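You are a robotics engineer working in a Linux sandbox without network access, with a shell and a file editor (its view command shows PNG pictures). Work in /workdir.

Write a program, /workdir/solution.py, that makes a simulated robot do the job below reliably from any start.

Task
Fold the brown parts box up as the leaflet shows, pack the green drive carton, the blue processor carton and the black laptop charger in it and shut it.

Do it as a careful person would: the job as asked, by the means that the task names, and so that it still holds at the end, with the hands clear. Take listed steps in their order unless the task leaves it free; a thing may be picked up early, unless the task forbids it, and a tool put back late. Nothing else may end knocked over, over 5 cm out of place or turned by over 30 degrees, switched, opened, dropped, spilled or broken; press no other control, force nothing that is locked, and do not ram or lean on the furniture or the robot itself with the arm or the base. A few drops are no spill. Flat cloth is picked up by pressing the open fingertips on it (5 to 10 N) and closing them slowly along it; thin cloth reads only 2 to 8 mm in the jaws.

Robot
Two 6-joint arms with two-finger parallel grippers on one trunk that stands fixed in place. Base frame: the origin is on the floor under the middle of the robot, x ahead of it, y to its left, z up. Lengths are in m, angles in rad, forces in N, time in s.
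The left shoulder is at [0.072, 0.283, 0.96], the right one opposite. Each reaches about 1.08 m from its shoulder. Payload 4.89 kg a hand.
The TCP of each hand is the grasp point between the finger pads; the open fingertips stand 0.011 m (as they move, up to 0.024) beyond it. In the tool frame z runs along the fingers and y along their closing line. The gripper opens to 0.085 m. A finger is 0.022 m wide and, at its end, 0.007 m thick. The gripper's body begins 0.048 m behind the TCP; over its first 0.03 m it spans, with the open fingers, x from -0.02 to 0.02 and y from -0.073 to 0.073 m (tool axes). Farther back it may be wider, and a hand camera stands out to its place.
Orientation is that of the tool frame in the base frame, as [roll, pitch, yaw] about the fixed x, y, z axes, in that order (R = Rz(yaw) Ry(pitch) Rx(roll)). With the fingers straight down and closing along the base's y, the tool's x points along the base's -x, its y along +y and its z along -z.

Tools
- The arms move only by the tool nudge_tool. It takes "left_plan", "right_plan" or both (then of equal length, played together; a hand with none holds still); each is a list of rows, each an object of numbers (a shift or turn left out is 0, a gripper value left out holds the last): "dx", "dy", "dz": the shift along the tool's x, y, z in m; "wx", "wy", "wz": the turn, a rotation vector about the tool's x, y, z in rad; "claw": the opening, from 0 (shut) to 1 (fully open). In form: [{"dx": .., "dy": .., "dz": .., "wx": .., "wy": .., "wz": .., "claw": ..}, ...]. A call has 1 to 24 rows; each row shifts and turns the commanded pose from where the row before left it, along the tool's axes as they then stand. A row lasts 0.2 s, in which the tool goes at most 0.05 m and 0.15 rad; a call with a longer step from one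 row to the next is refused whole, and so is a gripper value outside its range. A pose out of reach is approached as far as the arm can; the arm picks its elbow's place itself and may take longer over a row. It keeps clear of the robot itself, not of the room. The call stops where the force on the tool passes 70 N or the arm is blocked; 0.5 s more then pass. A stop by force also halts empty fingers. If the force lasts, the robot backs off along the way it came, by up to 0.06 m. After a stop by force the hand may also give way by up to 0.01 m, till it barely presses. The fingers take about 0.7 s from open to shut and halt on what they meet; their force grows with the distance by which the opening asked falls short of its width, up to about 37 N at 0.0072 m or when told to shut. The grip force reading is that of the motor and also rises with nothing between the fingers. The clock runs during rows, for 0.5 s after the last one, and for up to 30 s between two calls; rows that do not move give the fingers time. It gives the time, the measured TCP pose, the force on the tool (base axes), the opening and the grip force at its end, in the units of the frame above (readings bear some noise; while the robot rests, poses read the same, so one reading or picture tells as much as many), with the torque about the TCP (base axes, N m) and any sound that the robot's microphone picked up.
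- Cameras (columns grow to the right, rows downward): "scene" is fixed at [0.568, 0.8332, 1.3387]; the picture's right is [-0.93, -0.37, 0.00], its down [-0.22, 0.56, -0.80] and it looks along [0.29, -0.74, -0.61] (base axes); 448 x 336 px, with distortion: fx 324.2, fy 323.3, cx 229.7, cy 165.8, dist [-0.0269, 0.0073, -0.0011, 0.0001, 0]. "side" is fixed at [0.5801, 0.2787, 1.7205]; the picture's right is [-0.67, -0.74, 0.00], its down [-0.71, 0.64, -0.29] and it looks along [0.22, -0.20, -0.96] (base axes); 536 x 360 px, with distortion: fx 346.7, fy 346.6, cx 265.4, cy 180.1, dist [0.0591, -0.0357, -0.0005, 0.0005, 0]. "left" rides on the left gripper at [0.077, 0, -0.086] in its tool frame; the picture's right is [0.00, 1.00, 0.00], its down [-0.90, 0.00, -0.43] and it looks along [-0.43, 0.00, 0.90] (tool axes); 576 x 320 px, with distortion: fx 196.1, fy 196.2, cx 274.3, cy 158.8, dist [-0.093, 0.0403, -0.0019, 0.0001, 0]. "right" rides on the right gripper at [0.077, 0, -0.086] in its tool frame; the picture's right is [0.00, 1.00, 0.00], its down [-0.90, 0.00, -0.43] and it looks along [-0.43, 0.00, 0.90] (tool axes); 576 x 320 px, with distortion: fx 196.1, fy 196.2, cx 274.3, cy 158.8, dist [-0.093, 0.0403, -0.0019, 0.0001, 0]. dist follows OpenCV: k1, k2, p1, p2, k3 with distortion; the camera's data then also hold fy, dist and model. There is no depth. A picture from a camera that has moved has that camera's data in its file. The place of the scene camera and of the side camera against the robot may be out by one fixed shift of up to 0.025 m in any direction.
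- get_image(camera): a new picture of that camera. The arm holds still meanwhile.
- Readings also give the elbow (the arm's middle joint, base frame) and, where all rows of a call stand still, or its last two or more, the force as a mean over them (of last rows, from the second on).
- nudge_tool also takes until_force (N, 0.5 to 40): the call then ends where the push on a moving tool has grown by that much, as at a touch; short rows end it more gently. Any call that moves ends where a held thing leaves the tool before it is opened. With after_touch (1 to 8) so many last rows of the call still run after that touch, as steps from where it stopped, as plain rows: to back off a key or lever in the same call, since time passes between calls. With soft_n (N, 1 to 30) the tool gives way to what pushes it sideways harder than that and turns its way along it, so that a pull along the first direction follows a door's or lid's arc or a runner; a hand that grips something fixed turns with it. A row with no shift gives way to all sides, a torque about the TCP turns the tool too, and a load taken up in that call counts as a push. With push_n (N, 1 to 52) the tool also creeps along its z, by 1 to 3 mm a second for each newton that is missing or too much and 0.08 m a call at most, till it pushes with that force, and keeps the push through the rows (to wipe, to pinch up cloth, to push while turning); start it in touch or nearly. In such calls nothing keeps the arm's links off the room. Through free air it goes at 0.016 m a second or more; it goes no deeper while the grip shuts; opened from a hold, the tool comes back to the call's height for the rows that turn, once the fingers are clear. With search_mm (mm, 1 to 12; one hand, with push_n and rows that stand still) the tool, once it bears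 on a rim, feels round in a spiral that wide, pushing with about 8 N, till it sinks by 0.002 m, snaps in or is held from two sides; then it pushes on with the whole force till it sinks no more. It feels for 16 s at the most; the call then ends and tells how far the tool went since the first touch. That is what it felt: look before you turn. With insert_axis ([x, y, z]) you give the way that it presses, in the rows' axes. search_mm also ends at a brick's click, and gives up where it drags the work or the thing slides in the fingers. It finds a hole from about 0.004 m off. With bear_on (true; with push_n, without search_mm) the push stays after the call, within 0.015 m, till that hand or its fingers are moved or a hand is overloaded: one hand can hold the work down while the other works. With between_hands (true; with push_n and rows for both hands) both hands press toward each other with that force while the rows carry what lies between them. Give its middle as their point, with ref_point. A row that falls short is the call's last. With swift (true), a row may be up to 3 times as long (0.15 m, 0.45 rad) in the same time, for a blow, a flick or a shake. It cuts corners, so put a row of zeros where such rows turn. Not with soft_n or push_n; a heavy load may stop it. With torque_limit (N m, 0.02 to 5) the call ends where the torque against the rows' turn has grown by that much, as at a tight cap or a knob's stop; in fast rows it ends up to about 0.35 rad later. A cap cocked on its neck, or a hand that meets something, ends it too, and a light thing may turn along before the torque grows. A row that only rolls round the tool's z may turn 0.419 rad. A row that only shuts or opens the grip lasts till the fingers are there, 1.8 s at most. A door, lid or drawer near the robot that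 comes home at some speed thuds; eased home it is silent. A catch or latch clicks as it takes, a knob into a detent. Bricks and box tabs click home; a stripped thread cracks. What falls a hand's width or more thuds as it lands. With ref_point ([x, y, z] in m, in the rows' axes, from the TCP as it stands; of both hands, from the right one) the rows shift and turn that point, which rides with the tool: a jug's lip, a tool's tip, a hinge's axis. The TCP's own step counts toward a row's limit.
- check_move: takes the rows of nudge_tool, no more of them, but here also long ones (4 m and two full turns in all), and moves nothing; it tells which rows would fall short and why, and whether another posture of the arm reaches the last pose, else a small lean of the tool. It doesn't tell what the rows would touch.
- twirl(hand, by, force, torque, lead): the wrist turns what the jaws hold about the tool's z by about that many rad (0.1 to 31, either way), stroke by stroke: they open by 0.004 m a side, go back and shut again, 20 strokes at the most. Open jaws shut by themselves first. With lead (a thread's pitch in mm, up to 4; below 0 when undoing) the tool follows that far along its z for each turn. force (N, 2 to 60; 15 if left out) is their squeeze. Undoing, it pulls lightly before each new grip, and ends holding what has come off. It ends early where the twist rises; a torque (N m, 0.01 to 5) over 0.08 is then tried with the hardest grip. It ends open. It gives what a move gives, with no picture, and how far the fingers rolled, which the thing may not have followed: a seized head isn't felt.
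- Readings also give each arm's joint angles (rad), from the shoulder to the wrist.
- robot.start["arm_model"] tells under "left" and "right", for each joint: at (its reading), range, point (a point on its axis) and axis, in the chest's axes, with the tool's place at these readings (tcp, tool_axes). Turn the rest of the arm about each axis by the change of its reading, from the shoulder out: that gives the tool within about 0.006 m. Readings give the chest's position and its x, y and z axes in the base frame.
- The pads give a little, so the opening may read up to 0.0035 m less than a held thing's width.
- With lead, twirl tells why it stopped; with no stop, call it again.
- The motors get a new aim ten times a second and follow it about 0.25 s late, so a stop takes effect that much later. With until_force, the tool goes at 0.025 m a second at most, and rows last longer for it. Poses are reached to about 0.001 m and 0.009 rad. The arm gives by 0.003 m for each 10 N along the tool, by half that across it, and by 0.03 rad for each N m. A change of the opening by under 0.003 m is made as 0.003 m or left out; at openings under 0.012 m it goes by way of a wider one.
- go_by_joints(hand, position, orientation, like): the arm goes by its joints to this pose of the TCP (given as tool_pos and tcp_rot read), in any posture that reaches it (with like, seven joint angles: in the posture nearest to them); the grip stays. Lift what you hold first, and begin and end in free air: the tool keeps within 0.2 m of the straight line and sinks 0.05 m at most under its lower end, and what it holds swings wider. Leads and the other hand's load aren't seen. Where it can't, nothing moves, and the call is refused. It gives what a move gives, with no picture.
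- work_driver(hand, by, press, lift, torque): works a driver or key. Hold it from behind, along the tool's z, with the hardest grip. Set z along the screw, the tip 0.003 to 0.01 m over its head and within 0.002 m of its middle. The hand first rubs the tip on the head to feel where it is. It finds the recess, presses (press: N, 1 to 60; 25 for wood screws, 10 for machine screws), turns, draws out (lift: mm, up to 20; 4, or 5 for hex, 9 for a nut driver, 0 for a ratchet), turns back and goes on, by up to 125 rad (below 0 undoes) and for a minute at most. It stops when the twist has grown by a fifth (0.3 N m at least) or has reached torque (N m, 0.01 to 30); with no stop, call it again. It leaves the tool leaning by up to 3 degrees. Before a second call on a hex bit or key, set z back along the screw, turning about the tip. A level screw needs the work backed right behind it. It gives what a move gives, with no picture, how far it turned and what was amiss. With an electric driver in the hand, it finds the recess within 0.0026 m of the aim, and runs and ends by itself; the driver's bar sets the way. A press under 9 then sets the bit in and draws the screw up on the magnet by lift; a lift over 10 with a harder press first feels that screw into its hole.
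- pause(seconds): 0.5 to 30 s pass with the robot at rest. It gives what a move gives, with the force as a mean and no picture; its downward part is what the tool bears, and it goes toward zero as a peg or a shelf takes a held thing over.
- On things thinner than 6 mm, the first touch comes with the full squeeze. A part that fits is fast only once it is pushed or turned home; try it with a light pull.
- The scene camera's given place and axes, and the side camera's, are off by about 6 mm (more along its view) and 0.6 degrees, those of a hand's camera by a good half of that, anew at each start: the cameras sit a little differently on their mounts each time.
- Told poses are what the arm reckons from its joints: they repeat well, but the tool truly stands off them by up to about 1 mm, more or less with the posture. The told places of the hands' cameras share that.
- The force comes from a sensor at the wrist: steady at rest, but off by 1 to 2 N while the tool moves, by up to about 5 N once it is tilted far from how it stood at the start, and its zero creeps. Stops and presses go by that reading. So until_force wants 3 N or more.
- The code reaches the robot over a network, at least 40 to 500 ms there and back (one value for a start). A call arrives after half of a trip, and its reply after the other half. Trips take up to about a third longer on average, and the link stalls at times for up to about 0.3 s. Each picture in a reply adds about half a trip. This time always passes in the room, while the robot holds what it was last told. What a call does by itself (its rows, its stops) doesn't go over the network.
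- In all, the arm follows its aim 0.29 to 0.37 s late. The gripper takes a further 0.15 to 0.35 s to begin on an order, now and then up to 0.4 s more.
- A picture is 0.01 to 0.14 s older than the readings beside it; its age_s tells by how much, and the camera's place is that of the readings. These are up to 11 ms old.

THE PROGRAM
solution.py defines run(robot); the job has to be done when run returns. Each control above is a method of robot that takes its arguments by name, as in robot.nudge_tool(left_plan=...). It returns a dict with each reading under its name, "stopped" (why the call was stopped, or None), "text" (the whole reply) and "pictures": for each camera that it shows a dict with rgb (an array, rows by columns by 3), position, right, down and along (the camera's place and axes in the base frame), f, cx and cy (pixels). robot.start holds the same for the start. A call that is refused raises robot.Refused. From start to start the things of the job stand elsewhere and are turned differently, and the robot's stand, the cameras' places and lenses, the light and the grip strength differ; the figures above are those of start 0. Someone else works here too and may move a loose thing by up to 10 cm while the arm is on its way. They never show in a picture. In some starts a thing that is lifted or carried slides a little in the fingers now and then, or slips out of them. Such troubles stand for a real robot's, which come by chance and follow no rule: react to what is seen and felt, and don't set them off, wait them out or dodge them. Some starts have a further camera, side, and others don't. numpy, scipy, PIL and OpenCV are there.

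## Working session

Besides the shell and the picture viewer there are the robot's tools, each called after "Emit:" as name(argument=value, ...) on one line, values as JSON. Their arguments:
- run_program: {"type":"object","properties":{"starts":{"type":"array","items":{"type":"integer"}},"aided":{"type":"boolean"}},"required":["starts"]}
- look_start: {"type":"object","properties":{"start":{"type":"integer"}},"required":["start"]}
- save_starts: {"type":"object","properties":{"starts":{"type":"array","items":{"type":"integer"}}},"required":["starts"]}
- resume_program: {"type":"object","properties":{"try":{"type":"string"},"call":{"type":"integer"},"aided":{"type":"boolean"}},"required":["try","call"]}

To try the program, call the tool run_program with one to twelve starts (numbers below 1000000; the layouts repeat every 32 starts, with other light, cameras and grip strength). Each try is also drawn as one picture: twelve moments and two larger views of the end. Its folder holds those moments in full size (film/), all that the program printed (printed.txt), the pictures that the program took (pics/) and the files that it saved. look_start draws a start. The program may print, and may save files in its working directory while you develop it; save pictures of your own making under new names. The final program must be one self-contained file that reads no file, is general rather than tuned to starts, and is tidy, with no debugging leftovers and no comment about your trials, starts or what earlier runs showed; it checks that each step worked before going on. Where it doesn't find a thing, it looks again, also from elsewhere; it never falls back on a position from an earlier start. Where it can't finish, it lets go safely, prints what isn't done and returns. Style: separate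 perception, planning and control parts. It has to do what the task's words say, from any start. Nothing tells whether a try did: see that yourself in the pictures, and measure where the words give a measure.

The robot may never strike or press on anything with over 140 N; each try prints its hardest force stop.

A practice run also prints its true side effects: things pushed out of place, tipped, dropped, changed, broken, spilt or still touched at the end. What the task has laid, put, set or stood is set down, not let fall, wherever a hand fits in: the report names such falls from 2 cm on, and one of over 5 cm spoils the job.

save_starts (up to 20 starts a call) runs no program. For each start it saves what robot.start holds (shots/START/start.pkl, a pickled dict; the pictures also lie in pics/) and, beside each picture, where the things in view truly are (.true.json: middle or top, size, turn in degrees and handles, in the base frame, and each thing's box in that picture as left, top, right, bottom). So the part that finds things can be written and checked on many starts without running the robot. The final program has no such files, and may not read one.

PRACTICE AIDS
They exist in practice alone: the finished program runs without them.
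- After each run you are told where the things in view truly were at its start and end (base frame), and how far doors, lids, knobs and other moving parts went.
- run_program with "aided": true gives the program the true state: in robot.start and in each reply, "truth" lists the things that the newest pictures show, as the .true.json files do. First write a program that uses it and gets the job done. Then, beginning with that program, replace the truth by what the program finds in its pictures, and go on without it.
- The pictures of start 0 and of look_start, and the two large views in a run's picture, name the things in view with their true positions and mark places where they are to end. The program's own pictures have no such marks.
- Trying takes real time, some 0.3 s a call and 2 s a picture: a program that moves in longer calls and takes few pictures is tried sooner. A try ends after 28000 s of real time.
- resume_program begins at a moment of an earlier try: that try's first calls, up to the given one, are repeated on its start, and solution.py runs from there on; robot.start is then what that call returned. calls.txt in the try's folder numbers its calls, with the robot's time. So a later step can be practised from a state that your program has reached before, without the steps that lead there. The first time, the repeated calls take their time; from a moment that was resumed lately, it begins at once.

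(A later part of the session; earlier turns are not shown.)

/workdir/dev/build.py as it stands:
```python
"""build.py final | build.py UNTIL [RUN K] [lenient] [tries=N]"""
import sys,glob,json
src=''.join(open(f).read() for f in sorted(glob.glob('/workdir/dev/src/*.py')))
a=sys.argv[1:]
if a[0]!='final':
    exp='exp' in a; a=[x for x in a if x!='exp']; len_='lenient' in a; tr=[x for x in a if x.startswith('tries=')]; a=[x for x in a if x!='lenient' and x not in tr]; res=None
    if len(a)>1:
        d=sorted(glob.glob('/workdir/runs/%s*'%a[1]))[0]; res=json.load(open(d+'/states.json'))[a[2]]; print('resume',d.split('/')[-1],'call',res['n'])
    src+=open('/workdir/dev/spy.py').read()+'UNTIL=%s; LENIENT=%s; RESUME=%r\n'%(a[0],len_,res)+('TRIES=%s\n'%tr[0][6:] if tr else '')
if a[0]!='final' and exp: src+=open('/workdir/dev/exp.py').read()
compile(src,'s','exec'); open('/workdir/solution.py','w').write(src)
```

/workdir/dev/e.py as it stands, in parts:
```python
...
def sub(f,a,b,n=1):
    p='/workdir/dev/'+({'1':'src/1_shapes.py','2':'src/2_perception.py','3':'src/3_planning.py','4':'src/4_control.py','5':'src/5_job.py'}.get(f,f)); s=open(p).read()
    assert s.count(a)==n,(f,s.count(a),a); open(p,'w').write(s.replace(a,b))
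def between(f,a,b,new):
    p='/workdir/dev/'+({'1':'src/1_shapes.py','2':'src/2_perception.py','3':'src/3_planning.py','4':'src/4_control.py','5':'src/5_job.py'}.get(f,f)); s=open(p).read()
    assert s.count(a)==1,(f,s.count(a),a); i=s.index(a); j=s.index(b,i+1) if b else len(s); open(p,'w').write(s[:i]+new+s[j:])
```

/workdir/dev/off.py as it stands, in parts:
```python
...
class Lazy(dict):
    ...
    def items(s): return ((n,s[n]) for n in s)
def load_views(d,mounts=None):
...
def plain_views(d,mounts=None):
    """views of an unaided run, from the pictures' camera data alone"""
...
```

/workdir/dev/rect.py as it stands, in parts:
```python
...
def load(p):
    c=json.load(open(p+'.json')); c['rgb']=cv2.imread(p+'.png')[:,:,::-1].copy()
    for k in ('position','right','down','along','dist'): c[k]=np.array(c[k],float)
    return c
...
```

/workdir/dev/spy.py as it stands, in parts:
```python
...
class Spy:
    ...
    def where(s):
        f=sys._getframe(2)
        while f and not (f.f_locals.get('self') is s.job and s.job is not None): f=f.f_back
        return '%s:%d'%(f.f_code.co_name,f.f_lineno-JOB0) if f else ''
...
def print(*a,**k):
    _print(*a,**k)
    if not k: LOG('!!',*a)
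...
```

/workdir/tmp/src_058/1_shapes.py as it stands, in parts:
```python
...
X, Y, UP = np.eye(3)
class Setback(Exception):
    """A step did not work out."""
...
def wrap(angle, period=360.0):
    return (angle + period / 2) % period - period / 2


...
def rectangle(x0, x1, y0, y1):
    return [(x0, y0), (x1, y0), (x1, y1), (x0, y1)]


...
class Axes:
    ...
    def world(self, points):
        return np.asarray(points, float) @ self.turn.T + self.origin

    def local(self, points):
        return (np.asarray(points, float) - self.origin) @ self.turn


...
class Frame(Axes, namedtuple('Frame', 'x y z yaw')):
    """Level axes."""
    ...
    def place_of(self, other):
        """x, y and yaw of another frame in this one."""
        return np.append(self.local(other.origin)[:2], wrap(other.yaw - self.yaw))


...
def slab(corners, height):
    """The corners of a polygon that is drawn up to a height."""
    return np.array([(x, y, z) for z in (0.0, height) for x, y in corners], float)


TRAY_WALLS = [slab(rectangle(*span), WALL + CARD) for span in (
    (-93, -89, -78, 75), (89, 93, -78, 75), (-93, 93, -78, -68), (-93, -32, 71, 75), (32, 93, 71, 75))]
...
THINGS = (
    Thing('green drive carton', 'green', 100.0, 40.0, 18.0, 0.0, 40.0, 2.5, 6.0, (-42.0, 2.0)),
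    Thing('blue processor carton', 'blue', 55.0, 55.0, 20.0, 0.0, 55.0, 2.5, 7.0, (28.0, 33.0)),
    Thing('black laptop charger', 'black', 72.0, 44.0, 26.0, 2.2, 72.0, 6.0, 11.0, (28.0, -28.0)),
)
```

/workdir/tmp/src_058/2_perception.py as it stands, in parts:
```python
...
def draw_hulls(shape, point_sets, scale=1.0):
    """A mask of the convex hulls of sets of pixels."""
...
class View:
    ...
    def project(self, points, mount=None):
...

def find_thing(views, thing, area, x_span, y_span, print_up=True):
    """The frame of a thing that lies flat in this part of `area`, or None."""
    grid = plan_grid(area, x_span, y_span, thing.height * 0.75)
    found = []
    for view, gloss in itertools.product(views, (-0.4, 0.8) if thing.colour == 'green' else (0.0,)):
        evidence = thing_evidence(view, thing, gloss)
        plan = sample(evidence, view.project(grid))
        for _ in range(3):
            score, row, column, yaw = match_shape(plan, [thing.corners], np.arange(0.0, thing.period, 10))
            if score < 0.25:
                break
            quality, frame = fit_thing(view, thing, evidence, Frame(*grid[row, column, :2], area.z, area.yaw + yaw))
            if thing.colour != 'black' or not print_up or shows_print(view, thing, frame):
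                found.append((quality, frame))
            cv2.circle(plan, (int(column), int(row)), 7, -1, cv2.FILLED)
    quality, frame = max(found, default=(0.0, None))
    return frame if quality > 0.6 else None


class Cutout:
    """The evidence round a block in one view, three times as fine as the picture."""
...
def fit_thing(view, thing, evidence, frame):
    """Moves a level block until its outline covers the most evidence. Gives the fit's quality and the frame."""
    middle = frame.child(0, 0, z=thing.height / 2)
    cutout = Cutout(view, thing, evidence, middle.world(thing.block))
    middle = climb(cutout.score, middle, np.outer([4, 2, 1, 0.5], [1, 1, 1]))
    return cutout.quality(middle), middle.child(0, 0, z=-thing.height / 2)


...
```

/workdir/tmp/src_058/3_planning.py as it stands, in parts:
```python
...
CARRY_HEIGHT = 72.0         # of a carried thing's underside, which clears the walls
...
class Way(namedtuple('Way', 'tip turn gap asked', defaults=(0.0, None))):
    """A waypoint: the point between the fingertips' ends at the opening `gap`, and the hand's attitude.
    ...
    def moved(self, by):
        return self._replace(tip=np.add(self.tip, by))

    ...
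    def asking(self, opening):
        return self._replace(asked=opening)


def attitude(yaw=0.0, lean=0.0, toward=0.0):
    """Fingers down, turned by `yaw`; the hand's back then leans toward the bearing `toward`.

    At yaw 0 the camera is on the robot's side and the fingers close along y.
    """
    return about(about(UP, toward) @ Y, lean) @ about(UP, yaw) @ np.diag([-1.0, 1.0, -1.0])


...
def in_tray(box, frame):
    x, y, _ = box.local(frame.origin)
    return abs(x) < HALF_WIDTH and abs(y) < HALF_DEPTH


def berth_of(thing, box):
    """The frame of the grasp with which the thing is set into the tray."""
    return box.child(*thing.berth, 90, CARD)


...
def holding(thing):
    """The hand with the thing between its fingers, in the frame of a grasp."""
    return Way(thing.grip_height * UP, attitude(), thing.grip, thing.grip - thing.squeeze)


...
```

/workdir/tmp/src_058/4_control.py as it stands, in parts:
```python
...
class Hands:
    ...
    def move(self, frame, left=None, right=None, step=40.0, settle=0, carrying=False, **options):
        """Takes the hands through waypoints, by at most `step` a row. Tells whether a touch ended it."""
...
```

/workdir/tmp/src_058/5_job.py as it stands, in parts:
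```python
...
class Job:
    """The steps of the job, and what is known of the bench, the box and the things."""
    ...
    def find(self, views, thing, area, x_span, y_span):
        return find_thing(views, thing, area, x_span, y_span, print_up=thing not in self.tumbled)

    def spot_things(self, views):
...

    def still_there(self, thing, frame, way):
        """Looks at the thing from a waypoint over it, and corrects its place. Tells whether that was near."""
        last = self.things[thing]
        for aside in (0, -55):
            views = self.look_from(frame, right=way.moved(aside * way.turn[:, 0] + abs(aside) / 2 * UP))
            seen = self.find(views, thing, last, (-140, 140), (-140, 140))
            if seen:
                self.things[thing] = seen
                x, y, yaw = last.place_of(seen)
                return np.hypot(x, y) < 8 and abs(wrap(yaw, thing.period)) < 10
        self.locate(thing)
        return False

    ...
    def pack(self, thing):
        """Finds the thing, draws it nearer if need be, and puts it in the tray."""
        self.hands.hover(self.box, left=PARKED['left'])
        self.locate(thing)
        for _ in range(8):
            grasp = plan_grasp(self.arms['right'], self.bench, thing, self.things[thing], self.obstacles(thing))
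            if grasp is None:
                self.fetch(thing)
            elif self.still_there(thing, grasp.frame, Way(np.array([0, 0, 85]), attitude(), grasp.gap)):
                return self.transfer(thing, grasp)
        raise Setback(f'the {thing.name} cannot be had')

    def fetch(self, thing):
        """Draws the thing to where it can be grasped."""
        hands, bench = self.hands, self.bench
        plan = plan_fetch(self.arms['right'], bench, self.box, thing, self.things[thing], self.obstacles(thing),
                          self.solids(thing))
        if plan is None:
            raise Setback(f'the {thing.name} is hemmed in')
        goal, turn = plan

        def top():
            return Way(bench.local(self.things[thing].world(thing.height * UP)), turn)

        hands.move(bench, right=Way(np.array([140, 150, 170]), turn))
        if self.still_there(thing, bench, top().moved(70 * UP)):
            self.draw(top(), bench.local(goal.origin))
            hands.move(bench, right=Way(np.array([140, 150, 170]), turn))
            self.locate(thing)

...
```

```bash
cd /workdir; sed -n 421,505p dev/src/2_perception.py; sed -n 205,236p dev/src/3_planning.py; sed -n 326,369p dev/src/3_planning.py
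```

```text
    def score(self, middle):
        """The evidence within the block's outline."""
        cover = self.cover(middle)
        return cv2.mean(self.evidence, cover)[0] * cv2.countNonZero(cover)

    def quality(self, middle):
        """1 where the evidence fills the block's outline and ends at it."""
        inside = self.cover(middle)
        rim = cv2.dilate(inside, disc(12)) - inside
        filled = self.score(middle) / max(np.sum(self.free * inside), 0.7 * inside.sum(), 1)
        return filled - np.sum(np.maximum(self.evidence, 0) * rim) / max(rim.sum(), 1)


def fit_thing(view, thing, evidence, frame):
    """Moves a level block until its outline covers the most evidence. Gives the fit's quality and the frame."""
    middle = frame.child(0, 0, z=thing.height / 2)
    cutout = Cutout(view, thing, evidence, middle.world(thing.block))
    middle = climb(cutout.score, middle, np.outer([4, 2, 1, 0.5], [1, 1, 1]))
    return cutout.quality(middle), middle.child(0, 0, z=-thing.height / 2)


def find_fallen(views, thing, area, box):
    """The pose of the middle of a thing that may lie any way near the origin of `area`, or None.

    Of poses that look alike, the lowest is taken.
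    """
    grid = np.stack([plan_grid(area, (-140, 140), (-140, 140), z) for z in (12, 26, 40, 54)], axis=2)
    evidences = [thing_evidence(view, thing) for view in views]
    votes = np.mean([sample(evidence, view.project(grid)) for view, evidence in zip(views, evidences)], axis=0)
    spot = grid[np.unravel_index(np.argmax(cv2.blur(votes, (7, 7))), votes.shape)]
    cutouts = []
    for view, evidence in zip(views, evidences):
        sides = box.local([view.place, spot])
        walls = [view.project(box.world(wall)) for wall in TRAY_WALLS for axis in [np.argmin(np.ptp(wall, axis=0))]
                 if np.prod(sides[:, axis] - wall[:, axis].mean()) < 0]
        evidence = np.where(draw_hulls(view.shape, walls), np.maximum(evidence, 0), evidence)
        cutouts.append(Cutout(view, thing, evidence, spot + slab(rectangle(-55, 55, -55, 55), 0)))

    def pose(values):
        turn = Rotation.from_euler('xyz', values[3:], degrees=True).as_matrix()
        return Pose(np.append(spot[:2] + values[:2], area.z + values[2] + abs(turn[2]) @ thing.size / 2), turn)

    def cost(values):
        middle = pose(values)
        return ((middle.origin[2] - area.z) / 300 - 1) * sum(cutout.score(middle) for cutout in cutouts)

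    bounds = [(-35, 35), (-35, 35), (0, 56), (-110, 110), (-100, 100), (-110, 110)]
    best = pose(differential_evolution(cost, bounds, popsize=12, maxiter=70, tol=0.002, seed=0, polish=False).x)
    return best if np.mean([cutout.quality(best) for cutout in cutouts]) > 0.45 else None


def shows_print(view, thing, frame):
    """Whether a light line of print runs along the top, which tells a black thing from a shadow."""
    top = sample(view.bright, view.project(plan_grid(frame, (-16, 17), (-14, 15), thing.height)))
    return np.mean(top[:, 1:-1].max(1) - np.median(top, axis=1) > 0.3) > 0.6


class Clearance:
    """How far places on the bench are from whatever stands there, other than the blank."""

    X_SPAN, Y_SPAN = (-320, 520), (-120, 1000)

    def __init__(self, views, bench, blank, things):
        grid = plan_grid(bench, self.X_SPAN, self.Y_SPAN)
        places = bench.local(grid)
        free = np.any([view.shows('bench', grid) > 0.5 for view in views], axis=0) & (places[..., 1] > 0)
        free |= places[..., 0] < 2 * CELL
        free |= cv2.dilate(self.footprint(bench, blank, [panel.corners for panel in PANELS.values()]), disc(2)) > 0
        taken = cv2.morphologyEx(np.uint8(~free), cv2.MORPH_OPEN, disc(2))
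        for thing, frame in things.items():
            taken |= self.footprint(bench, frame, [thing.corners])
        self.distance = CELL * (cv2.distanceTransform(1 - taken, cv2.DIST_L2, 5)
                                - cv2.distanceTransform(taken, cv2.DIST_L2, 5))

    def pixels(self, places):
        return (places[..., 1::-1] - [self.Y_SPAN[0], self.X_SPAN[0]]) / CELL

    def footprint(self, bench, frame, polygons):
        shape = (np.ptp(self.X_SPAN) / CELL, np.ptp(self.Y_SPAN) / CELL)
        return draw_hulls(shape, [self.pixels(bench.local(frame.world(slab(corners, 0)))) for corners in polygons])

    def at(self, places):
        """The clearance at places in the bench's frame; below 0 inside an obstacle."""
        return sample(self.distance, self.pixels(places))
    places = np.vstack([np.linspace(start, end, 5)[:-1] for start, end in zip(stops, stops[1:])] + [stops[-1]])

    def best_path(side, sign, leans):
        options = []
        for point in itertools.islice(finger_spots(places, sign), 12):
            track = placed(point[None], places)[:, 0]
            last_leg = track[-1] - track[-2]
            track = np.vstack([track, track[-1] + DRAG_LAG * last_leg / max(np.linalg.norm(last_leg), 0.5)])
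            for lean in leans:
                path = [Way(np.append(spot, 0), attitude(0, *lean)) for spot in track]
                options.append((arms[side].leeway(bench, bench, path), path))
                if options[-1][0] > 15:
                    return path
        leeway, path = max(options, key=lambda option: option[0], default=(-1, None))
        if leeway < 0:
            raise Setback(f'there is no room for the {side} hand on the blank')
        return path

    return {'left': best_path('left', 1, [(15, 90)]),
            'right': best_path('right', -1, [(15, -90), (0, 0), (15, -150), (30, -150), (40, -170)])}


def room_for(points, obstacles):
    """The least distance from the points to the obstacles, each a frame and a rectangle or a block in it."""
    gaps = [np.inf]
    for frame, corners in obstacles:
        low, high = np.min(corners, axis=0), np.max(corners, axis=0)
        local = frame.local(points)[:, :len(low)]
        beyond = np.maximum(low - local, local - high)
        gaps.append(np.min(np.linalg.norm(np.maximum(beyond, 0), axis=1) + np.minimum(beyond.max(1), 0)))
    return min(gaps)


def finger_points(frame, way):
    """Points throughout the fingers."""
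    tcp, turn = tool_pose(frame, way)
    points = []
    for sections in (finger_sections(way.gap, -1), finger_sections(way.gap, 1)):
        for lower, upper in zip(sections, sections[1:]):
            a, b, c, d = np.moveaxis(np.linspace(lower, upper, 7), 1, 0)
            points.append(np.linspace(np.linspace(a, b, 5), np.linspace(c, d, 5), 4).reshape(-1, 3))
    return tcp + np.vstack(points) @ turn.T


def plan_rescue(arm, bench, thing, middle, solids):
    """The best grasp of a thing that lies any way among these solids: the thing as gripped, and the grasp; or None."""
    options = []
    for grip, turn in grasp_axes(thing, middle):
        length, _, height = abs(turn.T @ middle.turn) @ thing.size
        on_edge = grip == thing.height
        for aside in np.array([0, -0.2, 0.2]) * length:
            hand = Pose(middle.origin + turn @ [aside, 0, -height / 2], turn)
            top = max(z for z in np.arange(height) if np.all(abs(middle.local(hand.world(z * UP))) < thing.size / 2))
            for depth, play in itertools.product((19, 13, 8), (18, 11, 7)):
                ways = [Way(z * UP, attitude(), min(grip + play, FULL_GAP)) for z in (top - depth, height + 65)]
                room = room_for(finger_points(hand, ways[0]), solids)
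                if room > 0 and arm.leeway(bench, hand, ways) > 0:
                    worth = min(room, 6, play / 2) + depth / 3 - abs(aside) / 6 + turn[2] @ [2, 0, 4] + 4 * on_edge
                    gripped = thing._replace(length=length, height=height, grip=grip, grip_height=top - depth,
                                             slant=TIPPING_SLANT * on_edge)
                    options.append((worth, gripped, Grasp(hand, ways[0].gap)))
    return max(options, key=lambda option: option[0])[1:] if options else None


def free_spot(arm, bench, box, thing, obstacles):
    """A roomy place in front of the tray, well within reach."""
    needed = along_outline(rectangle(-0.7 * thing.length, 0.7 * thing.length, -55, 45), 12.0)[0]
    ways = [Way(100 * UP, attitude()), Way(20 * UP, attitude(0, thing.slant, -90))]

    def worth(spot):
        outline = spot.world(needed)
        return min(room_for(outline, obstacles), bench.local(outline)[:, :2].min(), arm.leeway(bench, spot, ways), 25)

    spots = [bench.child(x, y) for x in np.arange(50.0, 230.0, 10) for y in np.arange(60.0, 420.0, 10)]
    return max((spot for spot in spots if box.local(spot.origin)[1] < 0), key=worth)
```

```bash
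cd /workdir/dev; PYTHONPATH=. python3 - <<'E'
from e import *
sub('2', '''def find_thing(views, thing, area, x_span, y_span, print_up=True):
    """The frame of a thing that lies flat in this part of `area`, or None."""
''', '''def past_walls(view, evidence, tray, spot):
    """The evidence for a thing at this spot: walls of the tray that may hide it don't speak against it."""
    sides = tray.local([view.place, spot])
    walls = [view.project(tray.world(wall)) for wall in TRAY_WALLS for axis in [np.argmin(np.ptp(wall, axis=0))]
             if np.prod(sides[:, axis] - wall[:, axis].mean()) < 0]
    return np.where(draw_hulls(view.shape, walls), np.maximum(evidence, 0), evidence)


def find_thing(views, thing, area, x_span, y_span, tray=None, print_up=True):
    """The frame of a thing that lies flat in this part of `area`, or None."""
''')
sub('2', '''            quality, frame = fit_thing(view, thing, evidence, Frame(*grid[row, column, :2], area.z, area.yaw + yaw))
''', '''            spot = grid[row, column]
            quality, frame = fit_thing(view, thing, past_walls(view, evidence, tray, spot) if tray else evidence,
                                       Frame(*spot[:2], area.z, area.yaw + yaw))
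''')
between('2', '''    cutouts = []
    for view, evidence in zip(views, evidences):
''', '''
    def pose(values):
''', '''    room = spot + slab(rectangle(-55, 55, -55, 55), 0)
    cutouts = [Cutout(view, thing, past_walls(view, evidence, box, spot), room)
               for view, evidence in zip(views, evidences)]
''')
sub('5', '''        return find_thing(views, thing, area, x_span, y_span, print_up=thing not in self.tumbled)
''', '''        tray = self.box if self.bends else None
        return find_thing(views, thing, area, x_span, y_span, tray=tray, print_up=thing not in self.tumbled)
''')
sub('5', '''    def still_there(self, thing, frame, way):
        """Looks at the thing from a waypoint over it, and corrects its place. Tells whether that was near."""
''', '''    def still_there(self, thing, frame, way, within):
        """Looks at the thing from a waypoint over it, and corrects its place. Tells whether that was near."""
''')
sub('5', "return np.hypot(x, y) < 8 and abs(wrap(yaw, thing.period)) < 10", "return np.hypot(x, y) < within and abs(wrap(yaw, thing.period)) < 1.25 * within")
sub('5', "Way(np.array([0, 0, 85]), attitude(), grasp.gap)):", "Way(np.array([0, 0, 85]), attitude(), grasp.gap), 8):")
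sub('5', "self.still_there(thing, bench, top().moved(70 * UP)):", "self.still_there(thing, bench, top().moved(70 * UP), 18):")
E
cd ..; grep -n "^def find_fallen" -A18 dev/src/2_perception.py | tail -12
cat > tmp/g3.py <<'E'
exec(open('/workdir/dev/off.py').read())
V=plain_views('058_start508357'); blue=THINGS[1]
last=Frame(660,-56,740.5,173); box=Frame(635,56,740.5,-2)
for n in [383,388,390,393,395,398,400,404]:
    v=V[n]; print(n,*[None if f is None else last.place_of(f) for t in (None,box) for f in [find_thing([v],blue,last,(-140,140),(-140,140),tray=t,print_up=False)]])
E
python3 tmp/g3.py
cat > tmp/g4.py <<'E'
exec(open('/workdir/dev/off.py').read())
from multiprocessing import Pool
def one(d):
    out=[]; L=json.load(open(d+'/looks.json')); S=json.load(open(d+'/states.json'))
    if '20' not in S or '0' not in S: return out
    V=load_views(d)
    for k in (17,18,19):
        th=THINGS[k-17]; ns=[int(n) for n,l in L.items() if S[str(k)]['n']<int(n)<=S[str(k+1)]['n'] and l['side']=='right']
        for n in ns:
            l=L[str(n)]; t=l['truth'].get(th.colour)
            if not t or t[4]>3: continue
            box=Frame(*l['box']); tr=Frame(t[0]*1e3,t[1]*1e3,box.z,t[3]); inside=in_tray(box,tr)
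            area=berth_of(th,box) if inside else tr; sp=(-68,68) if inside else (-140,140)
            v=V[n]; r=[]
            for tray in (None,box):
                f=find_thing([v],th,area,sp,sp,tray=tray)
                r.append(np.nan if f is None else np.hypot(*tr.place_of(f)[:2]))
            out.append((k,inside,*r,d[5:],n))
    return out
ds=sorted(glob.glob('runs/04[69]_*')+glob.glob('runs/057_*'))
R=sum(Pool(6).map(one,ds),[])
for k in (17,18,19):
  for ins in (0,1):
    a=np.array([r[2:4] for r in R if r[0]==k and r[1]==ins]); print(k,ins,len(a),'none',np.isnan(a).sum(0),'med',np.nanmedian(a,0),'max',np.nanmax(a,0))
print([(r[0],r[1],round(r[2],1),round(r[3],1),*r[4:]) for r in R if not abs(r[2]-r[3])<2 and not (np.isnan(r[2]) and np.isnan(r[3]))])
E
time python3 tmp/g4.py
```

```text
460-    votes = np.mean([sample(evidence, view.project(grid)) for view, evidence in zip(views, evidences)], axis=0)
461-    spot = grid[np.unravel_index(np.argmax(cv2.blur(votes, (7, 7))), votes.shape)]
462-    room = spot + slab(rectangle(-55, 55, -55, 55), 0)
463-    cutouts = [Cutout(view, thing, past_walls(view, evidence, box, spot), room)
464-               for view, evidence in zip(views, evidences)]
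465-
466-    def pose(values):
467-        turn = Rotation.from_euler('xyz', values[3:], degrees=True).as_matrix()
468-        return Pose(np.append(spot[:2] + values[:2], area.z + values[2] + abs(turn[2]) @ thing.size / 2), turn)
469-
470-    def cost(values):
471-        middle = pose(values)
383 [ 3.  -2.   0.5] [ 3.  -2.   0.5]
388 [ 1.5  1.5 -0.5] [ 1.5  1.5 -0.5]
390 [ 3.5  2.  -0.5] [ 3.5  2.  -0.5]
393 [-1.   7.  -0.5] [-1. -2. -2.]
395 [ 2.  0. -1.] [ 2.  0. -1.]
398 [-1.   7.5  0. ] [-1. -2. -2.]
400 [ 2.   0.5 -0.5] [ 2.   0.5 -0.5]
404 [-1.   7.5 -1. ] [-1.  -1.5 -2. ]
17 0 60 none [0 0] med [1.1 1.1] max [3.2 3.2]
17 1 22 none [0 0] med [1.2 1.2] max [3.1 3.1]
18 0 54 none [7 7] med [1.1 1.1] max [3.2 3.2]
18 1 22 none [0 0] med [1.6 1.6] max [3.4 3.4]
19 0 92 none [2 2] med [1.5 1.5] max [4. 4.]
19 1 22 none [0 0] med [2.4 2.4] max [4.5 4.5]
[]
real	0m24.933s
user	0m47.207s
sys	0m0.638s
```

```bash
cd /workdir; cat > dev/exp.py <<'E'
_carry=Job.carry; DROPS={}; RNG=[]
def carry(self,thing,*spots):
    if not RNG: RNG.append(np.random.default_rng(int(abs(self.bench.x*1e4))%100000))
    y=RNG[0].uniform(-135,-62)
    if len(spots)<3 or DROPS.get(thing.colour,0)>=2 or self.box.local(spots[0].origin)[1]>y-10: return _carry(self,thing,*spots)
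    DROPS[thing.colour]=DROPS.get(thing.colour,0)+1
    P=[self.box.place_of(s) for s in spots]; path=[]
    for a,b in zip(P,P[1:]):
        b=b.copy(); b[2]=a[2]+wrap(b[2]-a[2])
        n=int(max(np.hypot(*(b-a)[:2])/20,abs(b[2]-a[2])/7.5))+1; path+=list(np.linspace(a,b,n+1)[1:])
    i=next(k for k,p in enumerate(path) if p[1]>y); path=path[:i+2]
    ways=[holding(thing)._replace(tip=np.array([p[0],p[1],thing.grip_height+CARRY_HEIGHT]),turn=attitude(p[2])) for p in path]
    ways=ways[:max(i-1,0)]+[w.asking(thing.grip+12) for w in ways[max(i-1,0):]]
    self.hands.move(self.box,right=ways,step=25,settle=4)
    raise Setback('EXP drop %s at y=%.0f'%(thing.colour,y))
Job.carry=carry
E
python3 dev/build.py 22 exp; python3 - <<'E'
import random
random.seed(77); out={}
for lay in (5,3,9,12,17,20,26,30):
    out[lay]=random.randrange(1000,31000)*32+lay
print(list(out.values()))
E
```

```text
[869925, 296995, 373737, 238892, 284177, 234516, 894522, 152670]
```

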